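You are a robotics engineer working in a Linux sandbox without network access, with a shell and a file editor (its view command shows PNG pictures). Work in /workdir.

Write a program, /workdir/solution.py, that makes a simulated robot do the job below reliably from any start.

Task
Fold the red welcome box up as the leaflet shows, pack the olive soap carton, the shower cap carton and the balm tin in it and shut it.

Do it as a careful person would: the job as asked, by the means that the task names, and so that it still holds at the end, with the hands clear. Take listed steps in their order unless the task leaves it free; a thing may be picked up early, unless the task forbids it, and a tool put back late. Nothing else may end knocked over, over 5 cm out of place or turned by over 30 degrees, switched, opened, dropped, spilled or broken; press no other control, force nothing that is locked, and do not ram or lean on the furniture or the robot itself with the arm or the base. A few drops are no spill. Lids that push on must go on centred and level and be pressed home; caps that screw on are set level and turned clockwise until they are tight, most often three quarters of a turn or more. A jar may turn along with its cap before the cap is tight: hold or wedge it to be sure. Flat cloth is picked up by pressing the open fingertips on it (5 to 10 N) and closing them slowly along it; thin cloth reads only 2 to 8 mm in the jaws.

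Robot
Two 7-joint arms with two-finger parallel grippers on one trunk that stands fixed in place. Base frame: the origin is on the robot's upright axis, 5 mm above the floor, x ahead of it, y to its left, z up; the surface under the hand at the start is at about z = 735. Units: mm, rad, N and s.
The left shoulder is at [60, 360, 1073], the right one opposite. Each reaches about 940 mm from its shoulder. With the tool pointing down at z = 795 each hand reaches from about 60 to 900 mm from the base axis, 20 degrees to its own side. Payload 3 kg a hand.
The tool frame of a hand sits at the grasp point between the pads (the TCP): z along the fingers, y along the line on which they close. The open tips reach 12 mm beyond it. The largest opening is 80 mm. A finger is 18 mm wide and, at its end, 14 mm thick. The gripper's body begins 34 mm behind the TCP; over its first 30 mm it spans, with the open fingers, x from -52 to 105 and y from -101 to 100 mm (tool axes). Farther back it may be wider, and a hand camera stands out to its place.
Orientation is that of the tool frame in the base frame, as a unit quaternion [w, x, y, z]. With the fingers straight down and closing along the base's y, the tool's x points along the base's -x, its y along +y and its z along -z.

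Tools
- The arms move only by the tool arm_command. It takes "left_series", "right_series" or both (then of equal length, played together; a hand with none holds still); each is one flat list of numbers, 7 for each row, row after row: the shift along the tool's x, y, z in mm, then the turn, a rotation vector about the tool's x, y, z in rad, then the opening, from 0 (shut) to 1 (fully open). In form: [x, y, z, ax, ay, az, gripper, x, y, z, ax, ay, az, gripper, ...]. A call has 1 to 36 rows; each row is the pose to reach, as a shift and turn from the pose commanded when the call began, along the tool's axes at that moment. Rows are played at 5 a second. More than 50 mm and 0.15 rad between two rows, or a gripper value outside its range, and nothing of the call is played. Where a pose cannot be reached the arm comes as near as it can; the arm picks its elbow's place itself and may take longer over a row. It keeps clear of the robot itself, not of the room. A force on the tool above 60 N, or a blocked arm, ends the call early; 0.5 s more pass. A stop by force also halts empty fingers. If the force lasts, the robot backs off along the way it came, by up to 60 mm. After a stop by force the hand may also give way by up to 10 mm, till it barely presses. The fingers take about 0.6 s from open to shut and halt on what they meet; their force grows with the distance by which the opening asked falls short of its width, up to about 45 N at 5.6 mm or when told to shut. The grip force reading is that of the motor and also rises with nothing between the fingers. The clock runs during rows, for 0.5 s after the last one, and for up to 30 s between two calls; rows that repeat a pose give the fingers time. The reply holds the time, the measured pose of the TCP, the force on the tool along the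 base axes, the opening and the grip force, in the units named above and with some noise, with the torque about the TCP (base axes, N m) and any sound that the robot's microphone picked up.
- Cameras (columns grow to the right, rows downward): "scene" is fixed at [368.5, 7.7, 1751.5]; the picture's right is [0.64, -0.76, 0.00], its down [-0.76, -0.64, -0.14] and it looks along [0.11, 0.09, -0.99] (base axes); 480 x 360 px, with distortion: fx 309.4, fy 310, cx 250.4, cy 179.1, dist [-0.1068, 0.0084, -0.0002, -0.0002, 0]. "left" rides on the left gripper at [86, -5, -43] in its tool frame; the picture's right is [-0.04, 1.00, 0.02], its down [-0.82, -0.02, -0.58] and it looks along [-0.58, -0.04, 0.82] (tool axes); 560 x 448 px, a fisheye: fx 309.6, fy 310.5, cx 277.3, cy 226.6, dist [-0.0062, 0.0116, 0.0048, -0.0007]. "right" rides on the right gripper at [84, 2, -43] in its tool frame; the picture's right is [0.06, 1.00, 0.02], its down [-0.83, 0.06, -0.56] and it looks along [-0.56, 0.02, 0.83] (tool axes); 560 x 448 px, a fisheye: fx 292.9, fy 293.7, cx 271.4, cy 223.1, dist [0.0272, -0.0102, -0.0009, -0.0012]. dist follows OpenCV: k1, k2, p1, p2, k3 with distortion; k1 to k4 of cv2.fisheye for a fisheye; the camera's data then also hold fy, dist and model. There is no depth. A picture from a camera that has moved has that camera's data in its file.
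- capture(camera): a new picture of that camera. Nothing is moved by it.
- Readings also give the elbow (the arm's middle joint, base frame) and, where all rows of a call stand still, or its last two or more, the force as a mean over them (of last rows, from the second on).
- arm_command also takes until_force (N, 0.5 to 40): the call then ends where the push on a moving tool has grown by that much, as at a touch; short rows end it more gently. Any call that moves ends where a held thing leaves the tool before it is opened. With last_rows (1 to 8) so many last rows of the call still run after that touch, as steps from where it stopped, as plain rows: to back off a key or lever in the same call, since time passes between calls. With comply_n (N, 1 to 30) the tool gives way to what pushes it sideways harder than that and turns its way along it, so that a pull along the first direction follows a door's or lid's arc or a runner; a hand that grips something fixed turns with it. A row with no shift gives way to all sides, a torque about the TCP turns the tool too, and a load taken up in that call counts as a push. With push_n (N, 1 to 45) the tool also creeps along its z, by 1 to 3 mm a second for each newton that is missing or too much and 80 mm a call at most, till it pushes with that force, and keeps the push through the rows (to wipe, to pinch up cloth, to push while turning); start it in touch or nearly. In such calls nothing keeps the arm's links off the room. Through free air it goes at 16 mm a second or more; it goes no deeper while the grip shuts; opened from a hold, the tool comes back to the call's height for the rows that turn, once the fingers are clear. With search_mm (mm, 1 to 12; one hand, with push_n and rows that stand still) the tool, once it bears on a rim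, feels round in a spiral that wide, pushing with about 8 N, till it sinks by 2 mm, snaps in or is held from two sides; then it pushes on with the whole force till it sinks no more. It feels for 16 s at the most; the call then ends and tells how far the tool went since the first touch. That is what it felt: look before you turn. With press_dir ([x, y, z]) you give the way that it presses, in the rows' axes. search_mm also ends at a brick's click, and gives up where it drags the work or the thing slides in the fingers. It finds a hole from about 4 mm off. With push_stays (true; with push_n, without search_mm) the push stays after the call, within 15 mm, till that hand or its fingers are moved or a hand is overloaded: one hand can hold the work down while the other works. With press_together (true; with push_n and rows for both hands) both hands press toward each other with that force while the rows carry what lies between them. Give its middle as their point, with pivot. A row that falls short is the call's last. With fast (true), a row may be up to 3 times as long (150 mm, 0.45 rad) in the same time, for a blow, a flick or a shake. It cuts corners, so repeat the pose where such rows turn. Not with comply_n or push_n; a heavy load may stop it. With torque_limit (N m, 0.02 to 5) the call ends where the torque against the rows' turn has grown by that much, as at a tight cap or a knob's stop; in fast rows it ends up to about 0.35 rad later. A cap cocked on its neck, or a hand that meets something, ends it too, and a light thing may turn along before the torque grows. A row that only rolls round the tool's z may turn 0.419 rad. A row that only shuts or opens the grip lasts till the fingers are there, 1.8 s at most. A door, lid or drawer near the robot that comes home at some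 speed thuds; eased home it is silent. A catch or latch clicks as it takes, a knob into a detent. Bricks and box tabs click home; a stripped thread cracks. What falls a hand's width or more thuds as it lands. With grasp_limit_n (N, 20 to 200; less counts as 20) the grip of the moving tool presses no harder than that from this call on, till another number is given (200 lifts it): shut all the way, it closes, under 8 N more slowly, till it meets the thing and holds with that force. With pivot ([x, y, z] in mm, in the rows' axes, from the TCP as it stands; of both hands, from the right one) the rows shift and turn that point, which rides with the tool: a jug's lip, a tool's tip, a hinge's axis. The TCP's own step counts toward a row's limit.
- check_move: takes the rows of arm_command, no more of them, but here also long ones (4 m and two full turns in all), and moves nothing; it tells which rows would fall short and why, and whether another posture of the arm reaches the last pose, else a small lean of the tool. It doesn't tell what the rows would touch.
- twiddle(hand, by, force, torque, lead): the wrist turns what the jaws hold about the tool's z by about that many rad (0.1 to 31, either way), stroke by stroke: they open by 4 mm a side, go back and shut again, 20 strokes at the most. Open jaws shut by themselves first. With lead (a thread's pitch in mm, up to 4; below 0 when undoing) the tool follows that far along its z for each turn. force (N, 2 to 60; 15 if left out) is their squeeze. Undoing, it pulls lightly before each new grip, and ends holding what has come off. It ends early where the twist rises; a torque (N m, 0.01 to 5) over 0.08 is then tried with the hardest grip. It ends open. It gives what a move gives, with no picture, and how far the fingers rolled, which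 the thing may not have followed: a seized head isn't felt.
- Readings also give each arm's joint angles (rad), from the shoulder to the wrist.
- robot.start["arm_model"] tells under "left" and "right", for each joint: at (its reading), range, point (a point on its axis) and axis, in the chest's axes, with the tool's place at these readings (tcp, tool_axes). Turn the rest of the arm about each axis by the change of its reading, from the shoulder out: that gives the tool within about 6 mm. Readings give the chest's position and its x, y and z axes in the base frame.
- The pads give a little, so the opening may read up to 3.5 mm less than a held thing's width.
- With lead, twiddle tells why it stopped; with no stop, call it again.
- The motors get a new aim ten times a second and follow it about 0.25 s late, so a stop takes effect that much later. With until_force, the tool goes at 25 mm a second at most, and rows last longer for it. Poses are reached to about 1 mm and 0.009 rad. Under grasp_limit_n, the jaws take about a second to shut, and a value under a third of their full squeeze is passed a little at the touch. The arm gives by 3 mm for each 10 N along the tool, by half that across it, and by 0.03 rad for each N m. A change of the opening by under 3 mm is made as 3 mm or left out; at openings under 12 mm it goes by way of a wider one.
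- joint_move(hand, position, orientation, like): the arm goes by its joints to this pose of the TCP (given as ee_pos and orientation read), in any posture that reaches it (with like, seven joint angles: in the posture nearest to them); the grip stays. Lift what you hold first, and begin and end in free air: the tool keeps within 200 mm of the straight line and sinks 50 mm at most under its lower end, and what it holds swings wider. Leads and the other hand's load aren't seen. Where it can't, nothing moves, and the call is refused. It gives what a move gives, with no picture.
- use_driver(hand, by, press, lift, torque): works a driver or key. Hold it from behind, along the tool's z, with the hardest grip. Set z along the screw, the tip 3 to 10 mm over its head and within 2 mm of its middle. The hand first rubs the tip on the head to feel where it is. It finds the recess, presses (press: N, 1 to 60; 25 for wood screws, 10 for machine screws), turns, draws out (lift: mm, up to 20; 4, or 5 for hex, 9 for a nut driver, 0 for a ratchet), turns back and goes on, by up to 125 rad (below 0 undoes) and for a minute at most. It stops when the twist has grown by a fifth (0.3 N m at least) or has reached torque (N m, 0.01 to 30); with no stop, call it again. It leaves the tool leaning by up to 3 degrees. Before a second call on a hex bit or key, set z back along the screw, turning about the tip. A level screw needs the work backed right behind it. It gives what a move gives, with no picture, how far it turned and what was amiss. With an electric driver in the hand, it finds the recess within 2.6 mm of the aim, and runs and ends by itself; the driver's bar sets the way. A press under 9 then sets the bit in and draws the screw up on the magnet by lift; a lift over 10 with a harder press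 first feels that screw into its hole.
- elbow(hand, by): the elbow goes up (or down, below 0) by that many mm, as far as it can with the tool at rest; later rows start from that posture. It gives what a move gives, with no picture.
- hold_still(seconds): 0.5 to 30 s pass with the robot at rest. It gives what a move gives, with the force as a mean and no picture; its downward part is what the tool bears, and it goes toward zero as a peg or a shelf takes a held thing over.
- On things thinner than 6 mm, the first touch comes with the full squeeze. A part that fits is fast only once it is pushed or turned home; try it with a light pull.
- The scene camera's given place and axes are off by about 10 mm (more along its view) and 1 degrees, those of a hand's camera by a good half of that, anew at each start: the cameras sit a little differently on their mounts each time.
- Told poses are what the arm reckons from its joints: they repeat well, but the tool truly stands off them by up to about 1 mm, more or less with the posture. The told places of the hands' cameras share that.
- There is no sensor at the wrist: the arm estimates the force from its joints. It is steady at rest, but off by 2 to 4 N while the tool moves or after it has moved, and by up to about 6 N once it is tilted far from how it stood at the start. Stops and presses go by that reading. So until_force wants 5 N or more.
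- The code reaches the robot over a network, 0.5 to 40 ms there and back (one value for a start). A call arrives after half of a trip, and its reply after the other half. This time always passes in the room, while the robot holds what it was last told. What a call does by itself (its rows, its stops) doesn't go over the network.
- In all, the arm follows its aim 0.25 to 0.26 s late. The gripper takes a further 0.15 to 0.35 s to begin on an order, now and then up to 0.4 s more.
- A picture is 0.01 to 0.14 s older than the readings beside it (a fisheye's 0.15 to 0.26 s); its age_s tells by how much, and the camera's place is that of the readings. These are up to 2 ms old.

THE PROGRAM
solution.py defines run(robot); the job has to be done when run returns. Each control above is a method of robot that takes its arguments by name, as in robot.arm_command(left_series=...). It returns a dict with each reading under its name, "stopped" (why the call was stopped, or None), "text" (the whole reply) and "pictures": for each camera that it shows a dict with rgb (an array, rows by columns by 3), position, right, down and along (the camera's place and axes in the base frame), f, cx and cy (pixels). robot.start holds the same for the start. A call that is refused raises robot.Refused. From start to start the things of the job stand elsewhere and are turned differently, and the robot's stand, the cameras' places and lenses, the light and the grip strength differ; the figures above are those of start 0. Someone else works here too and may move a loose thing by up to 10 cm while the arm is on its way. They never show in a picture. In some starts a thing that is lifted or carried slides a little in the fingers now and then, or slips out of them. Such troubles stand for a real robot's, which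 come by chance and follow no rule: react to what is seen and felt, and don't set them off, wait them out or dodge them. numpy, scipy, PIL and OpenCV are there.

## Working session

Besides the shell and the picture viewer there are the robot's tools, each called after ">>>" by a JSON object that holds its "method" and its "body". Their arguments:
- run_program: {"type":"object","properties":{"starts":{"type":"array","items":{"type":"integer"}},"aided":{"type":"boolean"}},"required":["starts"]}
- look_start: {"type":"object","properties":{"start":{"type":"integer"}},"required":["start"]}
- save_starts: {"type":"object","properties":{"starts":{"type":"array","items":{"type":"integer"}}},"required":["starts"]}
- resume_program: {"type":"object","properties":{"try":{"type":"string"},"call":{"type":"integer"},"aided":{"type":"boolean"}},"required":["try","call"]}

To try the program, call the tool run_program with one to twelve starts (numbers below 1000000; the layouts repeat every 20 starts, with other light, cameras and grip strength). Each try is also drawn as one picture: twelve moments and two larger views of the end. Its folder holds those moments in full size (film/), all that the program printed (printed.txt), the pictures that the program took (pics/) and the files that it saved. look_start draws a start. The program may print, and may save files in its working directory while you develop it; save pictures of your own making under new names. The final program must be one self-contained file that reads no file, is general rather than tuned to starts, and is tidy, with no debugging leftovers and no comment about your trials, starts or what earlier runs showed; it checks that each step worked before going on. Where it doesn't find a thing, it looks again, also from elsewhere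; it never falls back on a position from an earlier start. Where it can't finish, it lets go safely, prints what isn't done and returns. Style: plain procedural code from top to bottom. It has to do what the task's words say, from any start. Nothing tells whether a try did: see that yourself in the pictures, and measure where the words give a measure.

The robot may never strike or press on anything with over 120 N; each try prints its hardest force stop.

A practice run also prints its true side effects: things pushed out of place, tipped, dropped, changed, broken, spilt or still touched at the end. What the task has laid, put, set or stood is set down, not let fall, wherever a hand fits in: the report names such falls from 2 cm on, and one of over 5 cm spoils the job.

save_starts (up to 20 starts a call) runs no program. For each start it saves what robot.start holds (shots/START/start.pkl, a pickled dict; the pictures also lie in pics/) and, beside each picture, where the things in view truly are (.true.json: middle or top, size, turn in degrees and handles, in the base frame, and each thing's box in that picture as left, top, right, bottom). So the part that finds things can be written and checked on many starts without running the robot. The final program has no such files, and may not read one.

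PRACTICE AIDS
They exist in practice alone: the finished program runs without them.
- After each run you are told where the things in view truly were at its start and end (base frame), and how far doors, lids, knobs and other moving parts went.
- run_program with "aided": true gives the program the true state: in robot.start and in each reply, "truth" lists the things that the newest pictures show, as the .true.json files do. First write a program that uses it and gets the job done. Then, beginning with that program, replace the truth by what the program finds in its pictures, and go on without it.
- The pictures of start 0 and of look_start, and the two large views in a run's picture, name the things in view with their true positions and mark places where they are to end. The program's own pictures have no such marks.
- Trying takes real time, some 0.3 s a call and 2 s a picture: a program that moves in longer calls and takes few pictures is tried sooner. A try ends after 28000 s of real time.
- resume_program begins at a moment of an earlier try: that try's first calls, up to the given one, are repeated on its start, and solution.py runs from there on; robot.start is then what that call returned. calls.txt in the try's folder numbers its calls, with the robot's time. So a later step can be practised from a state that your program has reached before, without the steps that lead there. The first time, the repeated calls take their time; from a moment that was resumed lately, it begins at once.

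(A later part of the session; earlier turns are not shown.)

>>> {"method": "resume_program", "body": {"try": "063_start53", "call": 262, "aided": true}}

```text
start 53: the program ran to its end; ended at 857 s after 166 calls; force stops 1, the hardest at 60 N; side effects: wb balm was dropped, not set down; olive soap carton was let fall 4 cm into its place; shower cap carton was let fall 3 cm into its place; balm tin was let fall 6 cm into its place; picture: runs/064_start53/film.png
truly, at the start (base frame, mm): red welcome box middle [508.0, 214.0, 747.0], turned 174.0 degrees; olive soap carton middle [447.0, -182.0, 760.0], turned -23.0 degrees; red welcome box inside top [508.0, 212.0, 749.0], turned 174.0 degrees; shower cap carton middle [521.0, -225.0, 759.0], turned -133.0 degrees; balm tin middle [595.0, -259.0, 759.0], turned -77.0 degrees; toiletries tray middle [529.0, -206.0, 752.0], turned -113.0 degrees; fire extinguisher middle [712.0, -462.0, 912.0], turned 176.0 degrees; box leaflet middle [844.0, 133.0, 878.0], turned -94.0 degrees; red welcome box left side middle [619.0, 201.0, 747.0], turned to -0.0 degrees (shut 90.0, open 0.0); red welcome box left front ear middle [629.0, 293.0, 747.0], turned to -0.0 degrees (shut 90.0, open 0.0); red welcome box lid flap middle [479.0, -46.0, 747.0], turned to 0.0 degrees (shut 90.0, open 0.0); red welcome box left back ear middle [609.0, 110.0, 747.0], turned to 0.0 degrees (shut 90.0, open 0.0); red welcome box front wall middle [518.0, 305.0, 747.0], turned to -0.0 degrees (shut 90.0, open 0.0); red welcome box wall top middle [521.0, 334.0, 747.0], turned to -0.0 degrees (shut 90.0, open 0.0); red welcome box inner wall middle [524.0, 362.0, 747.0], turned to -0.0 degrees (shut 90.0, open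 0.0); red welcome box back wall middle [498.0, 122.0, 747.0], turned to -0.0 degrees (shut 90.0, open 0.0)
truly, at the end (base frame, mm): red welcome box middle [579.0, -10.0, 747.0], turned -4.0 degrees; olive soap carton middle [559.0, -22.0, 759.0], turned 87.0 degrees; red welcome box inside top [579.0, -8.0, 749.0], turned -4.0 degrees; shower cap carton middle [515.0, -31.0, 767.0], turned -93.0 degrees; red welcome box lid flap middle [592.0, 193.0, 870.0], turned to 65.5 degrees (shut 90.0, open 0.0); red welcome box left lid wing middle [507.0, 144.0, 830.0], turned to 90.1 degrees (shut 90.0, open 0.0); fire extinguisher middle [712.0, -462.0, 912.0], turned 176.0 degrees; red welcome box right side middle [665.0, -16.0, 773.0], turned to 90.4 degrees (shut 90.0, open 0.0); red welcome box lid middle [589.0, 148.0, 813.0], turned to -0.1 degrees (shut 90.0, open 0.0); box leaflet middle [851.0, 102.0, 878.0], turned -80.0 degrees; red welcome box wall top middle [574.0, -73.0, 798.0], turned to 89.0 degrees (shut 90.0, open 0.0); red welcome box front wall middle [574.0, -77.0, 773.0], turned to 89.4 degrees (shut 90.0, open 0.0); red welcome box inner wall middle [575.0, -70.0, 773.0], turned to 90.2 degrees (shut 90.0, open 0.0); red welcome box right lid wing middle [670.0, 134.0, 830.0], turned to 90.3 degrees (shut 90.0, open 0.0); red welcome box right back ear middle [641.0, 51.0, 772.0], turned to 86.4 degrees (shut 90.0, open 0.0); toiletries tray middle [529.0, -206.0, 752.0], turned -113.0 degrees
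truly, parts that move: red welcome box left side turns from 90 (shut) to 0 (open) degrees: -0 at the start, -0 to 139.8 on the way, 89.1 at the end; red welcome box left front ear turns from 90 (shut) to 0 (open) degrees: -0 at the start, -10.8 to 151.1 on the way, 89.6 at the end; red welcome box lid flap turns from 90 (shut) to 0 (open) degrees: 0 at the start, -0.3 to 114.9 on the way, 65.5 at the end; red welcome box left back ear turns from 90 (shut) to 0 (open) degrees: 0 at the start, -10.8 to 153.6 on the way, 86.2 at the end; red welcome box front wall turns from 90 (shut) to 0 (open) degrees: -0 at the start, -0 to 91.4 on the way, 89.4 at the end; red welcome box wall top turns from 90 (shut) to 0 (open) degrees: -0 at the start, -0.2 to 97.6 on the way, 89 at the end; red welcome box inner wall turns from 90 (shut) to 0 (open) degrees: -0 at the start, -0 to 108.8 on the way, 90.2 at the end; red welcome box back wall turns from 90 (shut) to 0 (open) degrees: -0 at the start, -0.5 to 84.2 on the way, 35.8 at the end
Not yet done: pack the toiletries
Trouble when trying to pack the toiletries: the balm tin was not found
Not yet done: pack the toiletries
Trouble when trying to pack the toiletries: a hand met something on its way
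Trouble when trying to pack the toiletries: a hand could not reach its place
Not yet done: pack the toiletries
Left undone: pack the toiletries, shut the lid
```

```bash
cd /workdir && cat src/10_head.py src/20_geom.py src/30_motion.py
```

```text
"""Fold the red welcome box as its leaflet shows, pack the three toiletries in it and shut it.

Lengths are in mm, angles in degrees and forces in N.  The box frame has its origin on the table
under the middle of the base; u runs toward the box's right side, v toward the lid and z up.
A hand's pose is (middle of the fingertips, rotation matrix, opening).
"""
import re

import cv2
import numpy as np
from scipy import ndimage
from scipy.optimize import least_squares
from scipy.spatial.transform import Rotation

HANDS = ("left", "right")
SIDE = {"left": 1, "right": -1}
SHOULDER = {"left": np.array([60.0, 360.0]), "right": np.array([60.0, -360.0])}
MID_HEADING = {"left": 110.0, "right": 260.0}
PARKED = {"left": (470.0, 360.0), "right": (450.0, -235.0)}
ELBOW_TUCK = {"left": 0.0, "right": 30.0}
RIGHTMOST = -120.0
DOWN = np.diag([1.0, -1.0, -1.0])
UP = np.array([0.0, 0.0, 1.0])
TABLE = 735.0
TIP = 12.0
CARD = 3.0
DOUBLE_WALL = 10.2
FLOOR = 3.5
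GRIP_HEIGHT = 8.0
BITE = 4.5
CELL = 4.0
MAP_X = np.arange(100.0, 1050.0, CELL)
MAP_Y = np.arange(-500.0, 800.0, CELL)


def mirrored(outline):
    return [(-u, v) for u, v in outline[::-1]]


def symmetric(half):
    return half + mirrored(half)


def around(outline):
    """Points all along an outline, so close together that no other thing fits between them."""
    sides = zip(np.array(outline, float), np.roll(outline, -1, axis=0))
    return [point for start, end in sides for point in np.linspace(start, end, int(np.linalg.norm(end - start) / 40) + 1, endpoint=False)]


def clear(points, room):
    return [(u, v, room, -np.inf) for u, v in points]


def backed(points, depth):
    return [(u, v, -np.inf, depth) for u, v in points]


SIDE_WALL = [(86.5, -63.1), (137.7, -63.1), (137.7, 63.1), (86.5, 63.1)]
FRONT_EAR = [(89.5, -123.1), (126.2, -123.1), (136.2, -103.1), (136.2, -63.1), (89.5, -63.1)]
BACK_EAR = [(89.5, 63.1), (136.2, 63.1), (136.2, 101.1), (126.2, 121.1), (89.5, 121.1)]
WING = [(82.3, 125.0), (96.3, 132.5), (106.3, 141.5), (116.3, 155.5), (126.3, 174.5), (126.3, 220.5), (82.3, 235.5)]

# name: (parent, a point of the crease, the way from the crease into the panel, outline in the flat blank)
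PANELS = {
    "base": (None, (0, 0), (0, 0), symmetric([(86.5, -66.6), (86.5, 66.6)])),
    "side+": ("base", (86.5, 0), (1, 0), SIDE_WALL),
    "side-": ("base", (-86.5, 0), (-1, 0), mirrored(SIDE_WALL)),
    "front ear+": ("side+", (0, -63.1), (0, -1), FRONT_EAR),
    "front ear-": ("side-", (0, -63.1), (0, -1), mirrored(FRONT_EAR)),
    "back ear+": ("side+", (0, 63.1), (0, 1), BACK_EAR),
    "back ear-": ("side-", (0, 63.1), (0, 1), mirrored(BACK_EAR)),
    "front wall": ("base", (0, -66.6), (0, -1), symmetric([(87.5, -117.6), (87.5, -66.6)])),
    "wall top": ("front wall", (0, -117.6), (0, -1), symmetric([(87.5, -124.4), (87.5, -117.6)])),
    "inner wall": ("wall top", (0, -124.4), (0, -1), symmetric([(81.0, -174.0), (83.7, -124.4)])),
    "back wall": ("base", (0, 66.6), (0, 1), symmetric([(87.5, 66.6), (87.5, 117.5)])),
    "lid": ("back wall", (0, 117.5), (0, 1), symmetric([(83.8, 117.5), (83.8, 240.6)])),
    "wing+": ("lid", (82.3, 0), (1, 0), WING),
    "wing-": ("lid", (-82.3, 0), (-1, 0), mirrored(WING)),
    "flap": ("lid", (0, 240.6), (0, 1), symmetric([(78.0, 240.6), (66.0, 285.5)])),
}
EARS = [name for name in PANELS if "ear" in name]
MARK = {1: "+", -1: "-"}

LID_RIM = [(88, 117), (126, 175), (126, 220), (66, 286)]
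FLAT_NEEDS = clear(around(symmetric([(86, -176), (136, -123), (136, 121)] + LID_RIM[2:])), 34) + backed([(0, 55)], 55)
CHANNEL_NEEDS = clear(around(symmetric([(88, -176)] + LID_RIM)), 22) + backed([(0, 55)], 55)
TRAY_NEEDS = clear(around(symmetric([(88, -70)] + LID_RIM)), 22) + backed([(0, 55)], 55)
TIPPED_NEEDS = clear(around(symmetric([(88, -45)] + LID_RIM[:3] + [(78, 260)])), 22) + backed([(0, 120)], 55)

# job: (the box's turns, the best first; the room and table that the box needs; what the hands need; where the wrists get to)
STATIONS = {
    "walls": ((65, 55, 75, 85), FLAT_NEEDS, clear([(-211, -76), (211, 76), (-168, 0)], 24) + clear([(276, -31), (242, 117), (220, -90)], -15) + backed(symmetric([(60, 25)]), 25),
              {"left": [(180, 35), (140, 75), (110, -110)], "right": [(-130, -35), (-110, -110), (-110, 110), (-94, 0)]}),
    "front": ((15, -10, 0, 25, 35, 45), CHANNEL_NEEDS, clear([(-24, -262), (24, -194)], 34) + clear([(195, 60)], 0) + backed([(-87, -66)], 60),
              {"left": [(86, 123), (86, -170)], "right": [(0, -228), (30, -60)]}),
    "back": ((5, -10, 15, 25, 35), TRAY_NEEDS, clear([(195, -60), (195, 150)], 0) + backed([(-40, 66), (0, 180)], 50),
             {"left": [(86, -170), (86, 280), (0, 400), (0, 136)], "right": [(-150, 80)]}),
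    "wings": ((70, 60, 80, 50, 40), TIPPED_NEEDS, clear([(-200, 121), (200, 273), (-158, 197)], 24) + clear([(265, 166), (231, 314)], -15) + backed(symmetric([(46, 230)]), 25),
              {"left": [(170, 230), (110, 230), (0, 245)], "right": [(-170, 165), (-100, 165)]}),
    "lid": ((10, -10, 0, 20, 30, 40), TRAY_NEEDS, clear([(86, -120), (130, 0)], 5) + clear([(188, -110)], -20) + backed([(0, 0), (0, 150)], 60) + backed([(-87, -66)], 0),
            {"left": [(-28, 400), (-28, 50), (0, 350)], "right": [(55, 0), (0, -180)]}),
}

# name: (usual size, hue as an angle in the plane of tints, its place along u in the box)
ITEMS = {"olive soap carton": ((62, 42, 20), 243, -3), "shower cap carton": ((60, 40, 18), 125, -52), "balm tin": ((44, 44, 18), 305, 49)}
FRAIL = "shower cap carton"
WHITE_AGAINST_TABLE = np.array([0.25, 0.0])
TROUBLES = {"stopped": "a hand met something on its way", "short": "a hand could not reach its place", "lost": "the held thing slipped out"}

state = {}


# ---------------------------------------------------------------- geometry

def sind(angle):
    return np.sin(np.radians(angle))


def cosd(angle):
    return np.cos(np.radians(angle))


def wrap(angle, middle=0.0):
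    return (angle - middle + 180.0) % 360.0 - 180.0 + middle


def bearing(way):
    return np.degrees(np.arctan2(way[1], way[0]))


def level(heading):
    return np.array([cosd(heading), sind(heading), 0.0])


def turn(axis, angle):
    return cv2.Rodrigues(np.asarray(axis, float) * np.radians(angle))[0]


def attitude(heading, lean=(0.0, 0.0)):
    """A hand that points down, its camera toward `heading`, its wrist leaning by `lean` along the two level axes."""
    return turn((-lean[1], lean[0], 0.0), 1.0) @ turn(UP, heading) @ DOWN


def heading_and_lean(hand, rotation):
    """The inverse of attitude(), with the heading in the range that this hand's wrist can turn through."""
    wrist = -rotation[:, 2]
    sideways = np.hypot(wrist[0], wrist[1])
    lean = wrist[:2] / max(sideways, 1e-9) * np.degrees(np.arctan2(sideways, wrist[2]))
    upright = turn((lean[1], -lean[0], 0.0), 1.0) @ rotation
    return np.array([wrap(bearing(upright[:, 0]), MID_HEADING[hand]), lean[0], lean[1]])


def to_world(point, box=None):
    box = box or state["box"]
    return np.asarray(point, float) @ turn(UP, box["yaw"]).T + [box["x"], box["y"], box["z"]]


def to_box(point):
    box = state["box"]
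    return (np.asarray(point, float) - [box["x"], box["y"], box["z"]]) @ turn(UP, box["yaw"])


def pose(point, rotation, opening, spot=(0.0, 0.0, 0.0)):
    """The hand's pose that puts `spot` of the fingers (tool axes) on `point`; point and rotation in the box frame."""
    return to_world(np.asarray(point, float) - rotation @ np.asarray(spot, float)), turn(UP, state["box"]["yaw"]) @ rotation, opening


def shifted(start, by, opening=None):
    return start[0] + by, start[1], start[2] if opening is None else opening


def backward(distance):
    return distance * level(state["box"]["yaw"] + 90)


def panel_frames(box):
    """For each panel the rotation and shift that take it from the flat blank (mid-card at z = 0) into the world."""
    rotation = turn(UP, box["yaw"]) @ turn((-1, 0, 0), box["tipped"])
    pivot = np.array([0.0, 66.6, 0.0])
    frames = {"base": (rotation, to_world(pivot + UP * CARD / 2, box) - rotation @ pivot)}
    for name, (parent, crease, way, _) in PANELS.items():
        if parent:
            rotation, shift = frames[parent]
            folded = rotation @ turn((way[1], -way[0], 0), box[name])
            point = np.array([crease[0], crease[1], 0.0])
            frames[name] = (folded, shift + (rotation - folded) @ point)
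    return frames


def panel_point(name, u, v, above=0.0):
    """Where a point of the flat blank is now, in the box frame."""
    rotation, shift = panel_frames(state["box"])[name]
    return to_box(rotation @ np.array([u, v, above]) + shift)


# ---------------------------------------------------------------- moving

def measured(hand):
    reply = state["reply"]
    w, x, y, z = reply[hand + "_orientation"]
    rotation = Rotation.from_quat([x, y, z, w]).as_matrix()
    return np.array(reply[hand + "_ee_pos"]) + TIP * rotation[:, 2], rotation, reply[hand + "_gripper_width"]


def force_on(hand):
    return np.array(state["reply"][hand + "_contact_force"])


def send(rows, **options):
    """Play poses (per hand, equally many) as rows.  Tells how it ended: "done", "stopped", "short" or "lost".

    Card that folds away between open jaws ends a call as a lost thing would, so the rows go on after such a stop.
    """
    first = 0
    while first < len(next(iter(rows.values()))):
        series = {}
        for hand, poses in rows.items():
            tip, axes, _ = state[hand]
            numbers = []
            for point, rotation, opening in poses[first:first + 36]:
                numbers += list(axes.T @ (point - TIP * rotation[:, 2] - tip + TIP * axes[:, 2]))
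                numbers += list(Rotation.from_matrix(axes.T @ rotation).as_rotvec())
                numbers.append(np.clip(opening / 80.0, 0.0, 1.0))
            series[hand + "_series"] = [float(number) for number in numbers]
        reply = state["reply"] = state["robot"].arm_command(**series, **options)
        state["clicks"] += reply["text"].count("click")
        short = [hand for hand in rows if hand + " hand out of reach" in reply["text"]]
        for hand, poses in rows.items():
            begin, end = state[hand], poses[first:first + 36][-1]
            if hand in short or "now the measured one" in reply["text"]:
                state[hand] = measured(hand)[:2] + (end[2],)
            elif reply["stopped"]:
                state[hand] = nearest_on_path([begin] + poses[first:first + 36], measured(hand)[0])
            else:
                state[hand] = end
        if "left the tool" in (reply["stopped"] or ""):
            if any(hand + " hand" in reply["stopped"] and state[hand][2] == 0 for hand in HANDS):
                state["carrying"] = False
                return "lost"
            first += int(re.search(r"row (\d+)", reply["stopped"]).group(1))
        elif reply["stopped"] or short:
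            return "stopped" if reply["stopped"] else "short"
        else:
            first += 36
    return "done"


def nearest_on_path(poses, point):
    feet = []
    for begin, end in zip(poses, poses[1:]):
        way = end[0] - begin[0]
        feet.append((begin[0] + way * np.clip((point - begin[0]) @ way / max(way @ way, 1e-9), 0, 1), end[1], end[2]))
    return min(feet, key=lambda foot: np.linalg.norm(foot[0] - point))


def follow(paths, speed=200.0, spin=38.0, wait=0, **options):
    """Lead the hands through their waypoints together, at `speed` mm/s and `spin` degrees/s at most."""
    rows = {hand: [] for hand in paths}
    last = {hand: state[hand] for hand in paths}
    for index in range(max(len(path) for path in paths.values())):
        goal = {hand: path[min(index, len(path) - 1)] for hand, path in paths.items()}
        begin = {hand: heading_and_lean(hand, last[hand][1]) for hand in paths}
        change = {hand: heading_and_lean(hand, goal[hand][1]) - begin[hand] for hand in paths}
        seconds = max(max(np.linalg.norm(goal[hand][0] - last[hand][0]) / speed, np.linalg.norm(change[hand]) / spin) for hand in paths)
        steps = max(1, int(np.ceil(5 * seconds - 0.05)))
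        for hand in paths:
            for part in np.arange(1, steps + 1) / steps:
                angles = begin[hand] + part * change[hand]
                rows[hand].append((last[hand][0] + part * (goal[hand][0] - last[hand][0]), attitude(angles[0], angles[1:]), goal[hand][2]))
        last = goal
    return send({hand: poses + poses[-1:] * wait for hand, poses in rows.items()}, **options)


def move(paths, **options):
    """Like follow(), for moves that have to get to their end."""
    outcome = follow(paths, **options)
    if outcome != "done":
        raise RuntimeError(TROUBLES[outcome])


def pause(seconds):
    state["reply"] = state["robot"].hold_still(seconds=seconds)


def set_jaws(hand, opening, **options):
    follow({hand: [shifted(state[hand], 0.0, opening)]}, wait=2, **options)
    return measured(hand)[2]


def settle(hands):
    """For hands at rest in free air: bring the pose that is kept for them into line with their readings."""
    for hand in hands:
        error = measured(hand)[0] - state[hand][0]
        state[hand] = shifted(state[hand], error * (1.0 if np.linalg.norm(error) > 2.5 else 0.3))


def rise(hands, height=70.0):
    move({hand: [shifted(state[hand], (height - 5) * UP), shifted(state[hand], height * UP)] for hand in hands}, speed=150, wait=1)
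    settle(hands)


def travel(goals, height):
    """Go up to `height` above the table, across, and down to the goals, the last bit slowly and by feel."""
    across, down = {}, {}
    for hand, goal in goals.items():
        top = max(state["box"]["z"] + height, goal[0][2])
        across[hand] = [shifted(state[hand], UP * max(0.0, top - state[hand][0][2])), shifted(goal, UP * (top - goal[0][2]))]
        if top > goal[0][2]:
            across[hand].append(shifted(goal, UP * min(20.0, top - goal[0][2])))
            down[hand] = [goal]
    move(across, wait=1)
    settle(goals)
    if down:
        move(down, speed=25, until_force=15)


def feel(ways, force=6.0, speed=10.0):
    """Move hands along their ways until one of them touches.  Tells whether it did."""
    return follow({hand: [shifted(state[hand], way)] for hand, way in ways.items()}, speed=speed, until_force=force) == "stopped"


def push_down(hand, force):
    """Go down, step by step, till the hand bears on something with this force."""
    for _ in range(10):
        missing = force - force_on(hand)[2]
        if missing < 2 or follow({hand: [shifted(state[hand], -min(8.0, 1 + 0.45 * missing) * UP)]}, speed=20, wait=1) != "done":
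            break


def usual_posture(hand, goal):
    """Rough joint angles for a pose.  Where the right arm reaches far, its elbow is tucked in, off the room's walls."""
    way = goal[0][:2] - SHOULDER[hand]
    swing, tuck = bearing(way), np.interp(np.linalg.norm(way), [450, 580], [0, ELBOW_TUCK[hand]])
    return np.radians([swing + tuck, 6, -tuck, 120, 0, 50, swing + 180 - heading_and_lean(hand, goal[1])[0]])


def swing_to(hand, goal):
    """Go to a pose in free air by the joints, into the usual posture."""
    tip, rotation, _ = goal
    try:
        state["reply"] = state["robot"].joint_move(hand=hand, position=(tip - TIP * rotation[:, 2]).tolist(), like=usual_posture(hand, goal).tolist(),
                                                   orientation=np.roll(Rotation.from_matrix(rotation).as_quat(), 1).tolist())
        state[hand] = measured(hand)
    except state["robot"].Refused:
        note('refused')
        travel({hand: goal}, 0)
    if state["reply"]["stopped"]:
        raise RuntimeError(TROUBLES["stopped"])


def untwist(hands):
    """Bring arms whose joints have wandered back into their usual posture."""
    for hand in hands:
        if np.abs(state["reply"][hand + "_joint angles"] - usual_posture(hand, state[hand]))[[0, 2, 4]].max() > 0.4:
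            swing_to(hand, state[hand])


def park():
    """Take the open hands up to their own sides."""
    goals = {hand: (np.append(PARKED[hand], state["box"]["z"] + 270), attitude(180), 80) for hand in HANDS}
    swing_to("right", goals["right"])
    travel(goals, 270)
    untwist(["left"])


def hold_down(hand, force, by=np.zeros(3)):
    """Press on what the fingertips touch, shifting them by `by`, and keep pressing."""
    for _ in range(2):
        down = [float(number) for number in state[hand][1].T @ -UP]
        follow({hand: [shifted(state[hand], by)]}, speed=10.0, wait=5, push_n=force, push_stays=True, press_dir=down)
        by = 0.17 * force_on(hand) * [1, 1, 0]
```

```bash
cd /workdir && cat src/70_pack.py src/80_shut.py src/90_run.py
```

```text
# ---------------------------------------------------------------- packing

def fit_item(name, points, place):
    """Fit an item's solid to the points of its patch, which a camera at `place` casts on the plane that it lies on.

    Gives the item and how badly it fits.
    """
    ways = np.array([level(heading)[:2] for heading in range(0, 360, 10)])
    reaches = (points @ ways.T).max(axis=0)

    def misses(values, usual):
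        axes = np.abs(ways @ turn(UP, values[2])[:2, :2])
        foot = ways @ values[:2] + (values[3:5].mean() if name == "balm tin" else axes @ values[3:5]) / 2
        top = foot + (foot - ways @ place[:2]) * values[5] / (place[2] - values[5])
        miss = np.maximum(foot, top) - reaches
        if name == "balm tin":
            miss *= np.where((top > foot + 2) & (miss > 0), 0.1, 1.0)
        return np.append(np.arcsinh(miss), (values[3:] - usual) / (0.04 * usual))

    options = []
    for rarity, order in ((0, (0, 1, 2)), (5, (0, 2, 1)), (5, (1, 2, 0)))[:1 if name == "balm tin" else 3]:
        usual = np.array(ITEMS[name][0], float)[list(order)]
        for yaw in (0, 45, 90, 135):
            fit = least_squares(misses, np.concatenate([points.mean(axis=0), [yaw], usual]), args=(usual,), max_nfev=25)
            options.append(({"place": fit.x[:2], "yaw": fit.x[2], "size": fit.x[3:]}, fit.cost + rarity))
    return min(options, key=lambda option: option[1])


def patches_of(mask):
    """The cells of each patch in a mask that is about as large as one of the toiletries."""
    mask = mask.astype(np.uint8)
    patches, _ = ndimage.label(cv2.dilate(cv2.morphologyEx(mask, cv2.MORPH_OPEN, np.ones((2, 2))), np.ones((7, 7))))
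    found = []
    for number, (rows, columns) in enumerate(ndimage.find_objects(patches), 1):
        patch = (patches[rows, columns] == number) & (mask[rows, columns] > 0)
        if 38 < max(patch.shape) < 150 and patch.sum() > 150:
            found.append(np.argwhere(patch) + [rows.start, columns.start])
    return found


def showing(name, colours):
    """How strongly colours seen by the right hand's camera show an item's hue; 0 where they have another."""
    tint = tint_of(cv2.GaussianBlur(colours, (0, 0), 0.7)) - state["table tint"]["right"] - WHITE_AGAINST_TABLE
    strength = tint @ level(ITEMS[name][1])[:2]
    return strength * ((tint[..., 0] < 0.55) & (strength > cosd(33) * np.linalg.norm(tint, axis=-1)))


def find_items(view):
    """The toiletries that a view shows, by name."""
    place = eye(view)[0] - UP * (state["box"]["z"] + FLOOR)
    steps = np.arange(-1.6 * place[2], 1.6 * place[2])
    colours, seen = from_above(view, state["box"]["z"] + FLOOR, place[0] + steps, place[1] + steps)
    found = {}
    for name in ITEMS:
        strength = seen * showing(name, colours)
        patches = [place[:2] + steps[cells] for least in (0.14, 0.22, 0.32) for cells in patches_of(strength > least)]
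        fits = [fit_item(name, points, place) for points in patches if on_table(points.mean(axis=0)) > 0]
        item, misfit = min(fits, key=lambda fit: fit[1], default=(None, np.inf))
        note('item', name[:4], round(misfit, 1), item and np.round([*item['place'], item['yaw'], *item['size']], 1).tolist())
        if misfit < 24:
            found[name] = item
    return found


def gap_to(name, item, points):
    """How far level points are from an item's sides."""
    local = np.abs((points - item["place"]) @ turn(UP, item["yaw"])[:2, :2])
    if name == "balm tin":
        return np.linalg.norm(local, axis=1) - item["size"][0] / 2
    return np.linalg.norm(np.maximum(local - item["size"][:2] / 2, 0), axis=1)


def beyond_walls(points):
    """How far level points lie outside the box's walls; below 0 inside."""
    box = state["box"]
    return np.max(np.abs((points - [box["x"], box["y"]]) @ turn(UP, box["yaw"])[:2, :2]) - [88, 68], axis=-1)


def best_grip(name, items):
    """The grip that leaves the fingers most room: its place, the hand's heading, the width gripped, the opening and that room.

    Only the item that goes into the middle of the empty box can be set down there with the jaws across its short side.
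    """
    item = items[name]
    either_way = name == "olive soap carton" and not state["packed"] and beyond_walls(item["place"]) > 0
    turns = range(0, 180, 15) if name == "balm tin" else (0, 90) if either_way else (90,)
    options = []
    for angle in turns:
        heading = (item["yaw"] + angle - 95) % 180 + 95
        width = item["size"][0 if angle else 1]
        for play in (9, 5):
            opening = min(80, width + 2 * play)
            fingers = np.array([(x, side * (opening / 2 + y)) for x in (-9, 0, 9) for y in (0, 8, 17) for side in (-1, 1)])
            fingers = item["place"] + fingers @ turn(UP, heading)[:2, :2].T
            gaps = [gap_to(other, items[other], fingers).min() for other in items if other != name]
            room = min(gaps + [(opening - width) / 2, max(0, beyond_walls(fingers).min())])
            options.append({"place": item["place"], "heading": heading, "width": width, "opening": opening, "room": room,
                            "lengthwise": name == "balm tin" or angle > 0})
    return max(options, key=lambda grip: grip["room"] - abs(grip["heading"] - 170) / 100 - grip["lengthwise"])


def hover_over(name, items):
    """Bring the hand over an item, looking again till it lies where the hand is.  Gives the grip, or None if it is gone."""
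    grip = best_grip(name, items)
    for _ in range(4):
        swing_to("right", (np.append(items[name]["place"], state["box"]["z"] + 100), attitude(grip["heading"]), 80))
        items = find_items(snap(["right"])[0])
        if name not in items:
            return None
        grip = best_grip(name, items)
        if np.linalg.norm(grip["place"] - state["right"][0][:2]) < 12:
            return grip
    return None


def seek(name):
    """Look for an item from one place after the other and, unless it lies in the box, end above it.  Gives the grip for it."""
    for x, y in ((450, -120), (540, -90), (430, 40), (540, 60)):
        swing_to("right", (np.array([x, y, state["box"]["z"] + 280]), attitude(180, (8, 0)), 80))
        items = find_items(snap(["right"])[0])
        grip = name in items and (hover_over if beyond_walls(items[name]["place"]) > 0 else best_grip)(name, items)
        if grip:
            return grip
    raise RuntimeError("the " + name + " was not found")


def carton_in_hand():
    """The middle of what the right hand's camera shows of the frail carton, from the fingertips in the tool's axes."""
    view = snap(["right"])[0]
    tip, rotation, _ = measured("right")
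    cells = np.mgrid[-45:46, -45:46, -5:-4].T[0]
    shown = showing(FRAIL, colours_at(view, project(view, tip + cells @ rotation.T))) > 0.2
    note('inhand', shown.sum(), cells[shown].mean(axis=0).round(1) if shown.any() else 0, measured("right")[2], state['reply']['right_gripper_force'])
    return cells[shown].mean(axis=0) if shown.sum() > 400 else np.full(3, np.inf)


def zero_jaws():
    """Shut the empty jaws once: they move by whole millimetres from where they last gripped."""
    set_jaws("right", 0, grasp_limit_n=200)
    set_jaws("right", 80)


def lift_by(height):
    move({"right": [shifted(state["right"], height * UP)]}, speed=25, wait=1)


def grip_lightly(width):
    """Lift the frail carton a little, with the widest opening that holds it: the jaws' least squeeze can crush it."""
    opening = min(ITEMS[FRAIL][0], key=lambda side: abs(side - width)) + 2.3
    for _ in range(5):
        before = carton_in_hand()
        if np.linalg.norm(before[:2]) > 18:
            break
        set_jaws("right", opening + 6, grasp_limit_n=200)
        opening = set_jaws("right", opening) - 0.8
        lift_by(12)
        if abs(carton_in_hand()[0] - before[0]) < 4:
            return True
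        lift_by(-12)
    return False


def grip_firmly(width):
    """Lift a solid item a little.  Tells whether it is in the jaws."""
    if abs(set_jaws("right", 0, grasp_limit_n=20) - width) > 9:
        return False
    lift_by(12)
    return measured("right")[2] > 10


def pick_up(name, grip):
    low = (np.append(grip["place"], state["box"]["z"] + FLOOR + GRIP_HEIGHT), attitude(grip["heading"]), grip["opening"])
    move({"right": [shifted(low, 80 * UP), shifted(low, 50 * UP)]}, wait=2)
    if follow({"right": [shifted(low, 18 * UP)]}, speed=25, until_force=8) == "done":
        feel({"right": -22 * UP})
    lift_by(max(1.5, low[0][2] - state["right"][0][2]))
    grip["height"] = measured("right")[0][2] - state["box"]["z"]
    note('pick', {k: np.round(v, 1).tolist() for k, v in grip.items() if k != 'lengthwise'})
    state["carrying"] = grip["height"] < FLOOR + GRIP_HEIGHT + 5 and (grip_lightly if name == FRAIL else grip_firmly)(grip["width"])
    if not state["carrying"]:
        set_jaws("right", grip["opening"])
    move({"right": [shifted(low, 64 * UP, state["right"][2])]}, speed=80, wait=1)
    return state["carrying"]


def pose_in_box(name, grip):
    return pose((ITEMS[name][2], 2 + 5 * (grip["width"] > 63), grip["height"]), attitude(180 if grip["lengthwise"] else 270), state["right"][2])


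def set_down(name, grip):
    """Carry the held item over its place in the box, lower it till it stands and let it go."""
    low = pose_in_box(name, grip)
    move({"right": [shifted(low, 64 * UP)]}, speed=120, wait=2)
    settle(["right"])
    if follow({"right": [shifted(low, 26 * UP)]}, speed=25, until_force=7) == "done":
        feel({"right": -(27 if name == FRAIL else 30) * UP}, speed=8)
    note('down', to_box(measured("right")[0]), measured("right")[2])
    set_jaws("right", min(80, measured("right")[2] + 8))
    state["carrying"] = False
    rise(["right"], 100)


def draw_into_place(name, grip):
    """Press lightly on an item that has slipped into the box and slide it to its place."""
    travel({"right": (np.append(grip["place"], state["box"]["z"] + 72), attitude(grip["heading"]), 12)}, 120)
    if feel({"right": -58 * UP}, speed=8):
        grip["height"] = to_box(measured("right")[0])[2] - 2.5
        follow({"right": [pose_in_box(name, grip)]}, speed=15, until_force=10)
    rise(["right"], 90)


def lies_in_place(name):
    """Whether the newest look at the box shows something lighter than its red floor at the item's place."""
    size, _, u = ITEMS[name]
    top = to_world(np.mgrid[-12:13:4, -12:17:4, :1].T[0] + [u, 0, FLOOR + size[2]])
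    colours = np.array([colours_at(view, project(view, top)) for view in state["views"]])
    note('lies', name[:4], np.mean((redness(colours) < 0.25) & (colours[..., 1] > 20), axis=(1, 2)).round(2))
    return np.mean((redness(colours) < 0.25) & (colours[..., 1] > 20)) > 0.55


def all_are_packed():
    look({"back wall": (0, 70)}, 80)
    state["packed"] = [name for name in state["packed"] if lies_in_place(name)]
    return len(state["packed"]) == len(ITEMS)


def pack():
    """Pack the items in their order; one that a neighbour leaves no room to grip waits till the others are in."""
    put_off = []
    for _ in range(7):
        name = min((name for name in ITEMS if name not in state["packed"]), key=put_off.count)
        tag('pack ' + name[:4])
        park()
        zero_jaws()
        grip = seek(name)
        if beyond_walls(grip["place"]) <= 0:
            draw_into_place(name, grip)
        elif (grip["room"] >= 1 or name in put_off) and pick_up(name, grip):
            set_down(name, grip)
        else:
            put_off += [name] * int(grip["room"] < 1)
            continue
        state["packed"].append(name)
        if len(state["packed"]) == len(ITEMS) or all_are_packed():
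            break




# ---------------------------------------------------------------- shutting

def rising(angle):
    """The direction that rises by `angle` from the way in which the flat lid lay."""
    return np.array([0.0, cosd(angle), sind(angle)])


def lid_end(u, wall, lid):
    return np.array([u, 66.6, CARD / 2]) + 51 * rising(wall) + 123 * rising(wall + lid)


def behind_lid(wall, lid, inset=14.0):
    """The left hand's front finger against the lid's outer face, `inset` from its end."""
    corner = lid_end(-28, wall, lid) + rising(wall + lid - 90) * CARD / 2 - inset * rising(max(wall + lid, 62))
    return pose(corner, attitude(0, (0, 42)), 66, (0, 46, 0))


def astride_hinge(lid):
    """The left hand with one finger behind the upright back wall and the other on the lid."""
    return pose((-28, 68.5, 42), attitude(0, (0, 99 - lid)), 66, (0, -33, 0))


def before_flap(lid, flap):
    """The right hand's fingertips on the outer face of the flap."""
    slope = 90 + lid + flap
    corner = lid_end(14, 90, lid) + 26 * rising(slope) + rising(slope - 90) * CARD / 2
    return pose(corner, attitude(-90, (0, np.interp(flap, [60, 100], [-32, -25]))), 78, (-8.5, 0, 0))


def raise_lid():
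    """Hold the front wall down by its corner, push the back wall upright and bring the lid over."""
    wall, lid = state["box"]["back wall"], state["box"]["lid"]
    holder = pose((86, -65, 64), attitude(-90, (0, -45)), 0, (8.5, 0, 0))
    travel({"right": holder, "left": shifted(behind_lid(wall, lid), backward(90))}, 230)
    press("right", 20)
    move({"left": [behind_lid(*angles) for angles in np.linspace((wall, lid), (90, max(18, lid)), 8)]}, speed=70, wait=10)
    angles = np.linspace(max(18, lid), 52, 6)
    move({"left": [behind_lid(90, angle, inset) for angle, inset in zip(angles, np.linspace(14, 48, 6))] + [astride_hinge(60)]}, speed=40, wait=3)
    move({"right": [holder, shifted(holder, backward(-45) + 25 * UP)]}, speed=80, wait=1)
    settle(["right"])


def tuck_flap():
    """Bend the flap in, lower the lid till the flap is behind the front wall, and press it home."""
    move({"right": [shifted(before_flap(60, 45), backward(-25))]})
    move({"right": [before_flap(60, flap) for flap in range(45, 112, 11)]}, speed=30)
    angles = np.linspace(60, 75, 6)
    move({"left": [astride_hinge(angle) for angle in angles], "right": [before_flap(angle, min(115, 182 - angle)) for angle in angles]}, speed=15)
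    move({"right": [shifted(state["right"], backward(-90) + 40 * UP)]}, speed=80)
    move({"left": [astride_hinge(angle) for angle in (80, 85, 89)]}, speed=15, spin=10)
    pause(6)
    move({"left": [shifted(state["left"], backward(10) + 10 * UP), shifted(state["left"], backward(150) + 150 * UP)]}, speed=100)
    state["box"].update({"back wall": 88.0, "lid": 91.0, "flap": 90.0})


def press_lid():
    travel({"right": pose((0, -54, 64), attitude(-90), 60)}, 110)
    feel({"right": -16 * UP}, 12, 6)
    pause(8)
    rise(["right"])


def shut():
    raise_lid()
    tuck_flap()
    press_lid()


def is_shut():
    look({"back wall": (0, 92), "lid": (0, 96)}, 0)
    return state["box"]["back wall"] > 80 and state["box"]["back wall"] + state["box"]["lid"] > 174


# ---------------------------------------------------------------- the job

def back_off():
    """Set down what is carried, let go of everything and take the hands up."""
    if state["carrying"]:
        feel({"right": (state["box"]["z"] + 5 - state["right"][0][2]) * UP})
        state["carrying"] = False
    for hand in HANDS[::-1]:
        state[hand] = measured(hand)
        set_jaws(hand, min(80, max(30, measured(hand)[2] + 8)))
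        lift = max(0.0, state["box"]["z"] + 200 - state[hand][0][2])
        away = shifted(state[hand], -min(lift, 50) * state[hand][1][:, 2])
        follow({hand: [away, shifted(away, max(0.0, lift - 50) * UP)]}, speed=80, wait=1)
    settle(HANDS)


def guarded(what, action):
    """Give what the action gives; if it runs into trouble, tell of it and back off."""
    try:
        return action()
    except (RuntimeError, state["robot"].Refused) as trouble:
        print("Trouble when trying to", what + ":", trouble)
        failed()
        back_off()
        return False


def try_step(what, action, has_worked):
    """Do a step, up to three times, till it has worked."""
    for attempt in range(3):
        tag(action.__name__ + '+' * attempt)
        guarded(what, action)
        if guarded(what, has_worked):
            return True
        print("Not yet done:", what)
        failed()
    return False


def run(robot):
    state.update({"robot": robot, "reply": robot.start, "box": flat_blank(0.0, 0.0, TABLE, 0.0), "share": 0.0, "clicks": 0, "carrying": False,
                  "packed": [], "table tint": {}, "trims": {hand: np.zeros(6) for hand in HANDS}})
    state.update({hand: measured(hand) for hand in HANDS})
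    steps = [("find the flat box", survey, blank_is_known),
             ("turn it to the hands", lay_out, lies_ready),
             ("fold up the sides", fold_sides, sides_stand),
             ("fold in the ears", fold_ears, ears_are_in),
             ("fold and lock the front wall", fold_front, front_is_locked),
             ("crease the back wall", fold_back, back_is_creased),
             ("fold the lid's flap", fold_flap, flap_is_bent),
             ("fold the lid's wings", fold_wings, wings_stand),
             ("stand the box on its base", set_tray_down, stands_on_base),
             ("pack the toiletries", pack, all_are_packed),
             ("shut the lid", shut, is_shut)]
    steps = begin(robot, steps)
    while steps and try_step(*steps[0]):
        steps.pop(0)
    if steps:
        print("Left undone:", ", ".join(step[0] for step in steps))
    tag('end')
```

```bash
cd /workdir && cut -c1-220 runs/064_start53/printed.txt | grep -v '^STATE' | head -80; cat dev/lg.sh
```

```text
Not yet done: pack the toiletries
Trouble when trying to pack the toiletries: the balm tin was not found
Not yet done: pack the toiletries
Trouble when trying to pack the toiletries: a hand met something on its way
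Trouble when trying to pack the toiletries: a hand could not reach its place
Not yet done: pack the toiletries
Left undone: pack the toiletries, shut the lid
#!/bin/bash
# lg.sh RUN [pattern]
for d in /workdir/runs/$1*; do echo "== $(basename $d)"; grep -E "${2:-look|push|Error|^# (pick|down)}" $d/log.txt | sed 's/^# //; s/^look //; s/wrong 0/w/; s/share 0/s/; s/\.0\([],]\)/\1/g; s/True/E/g; s/False/t/g' | cut -c1-170; done
```

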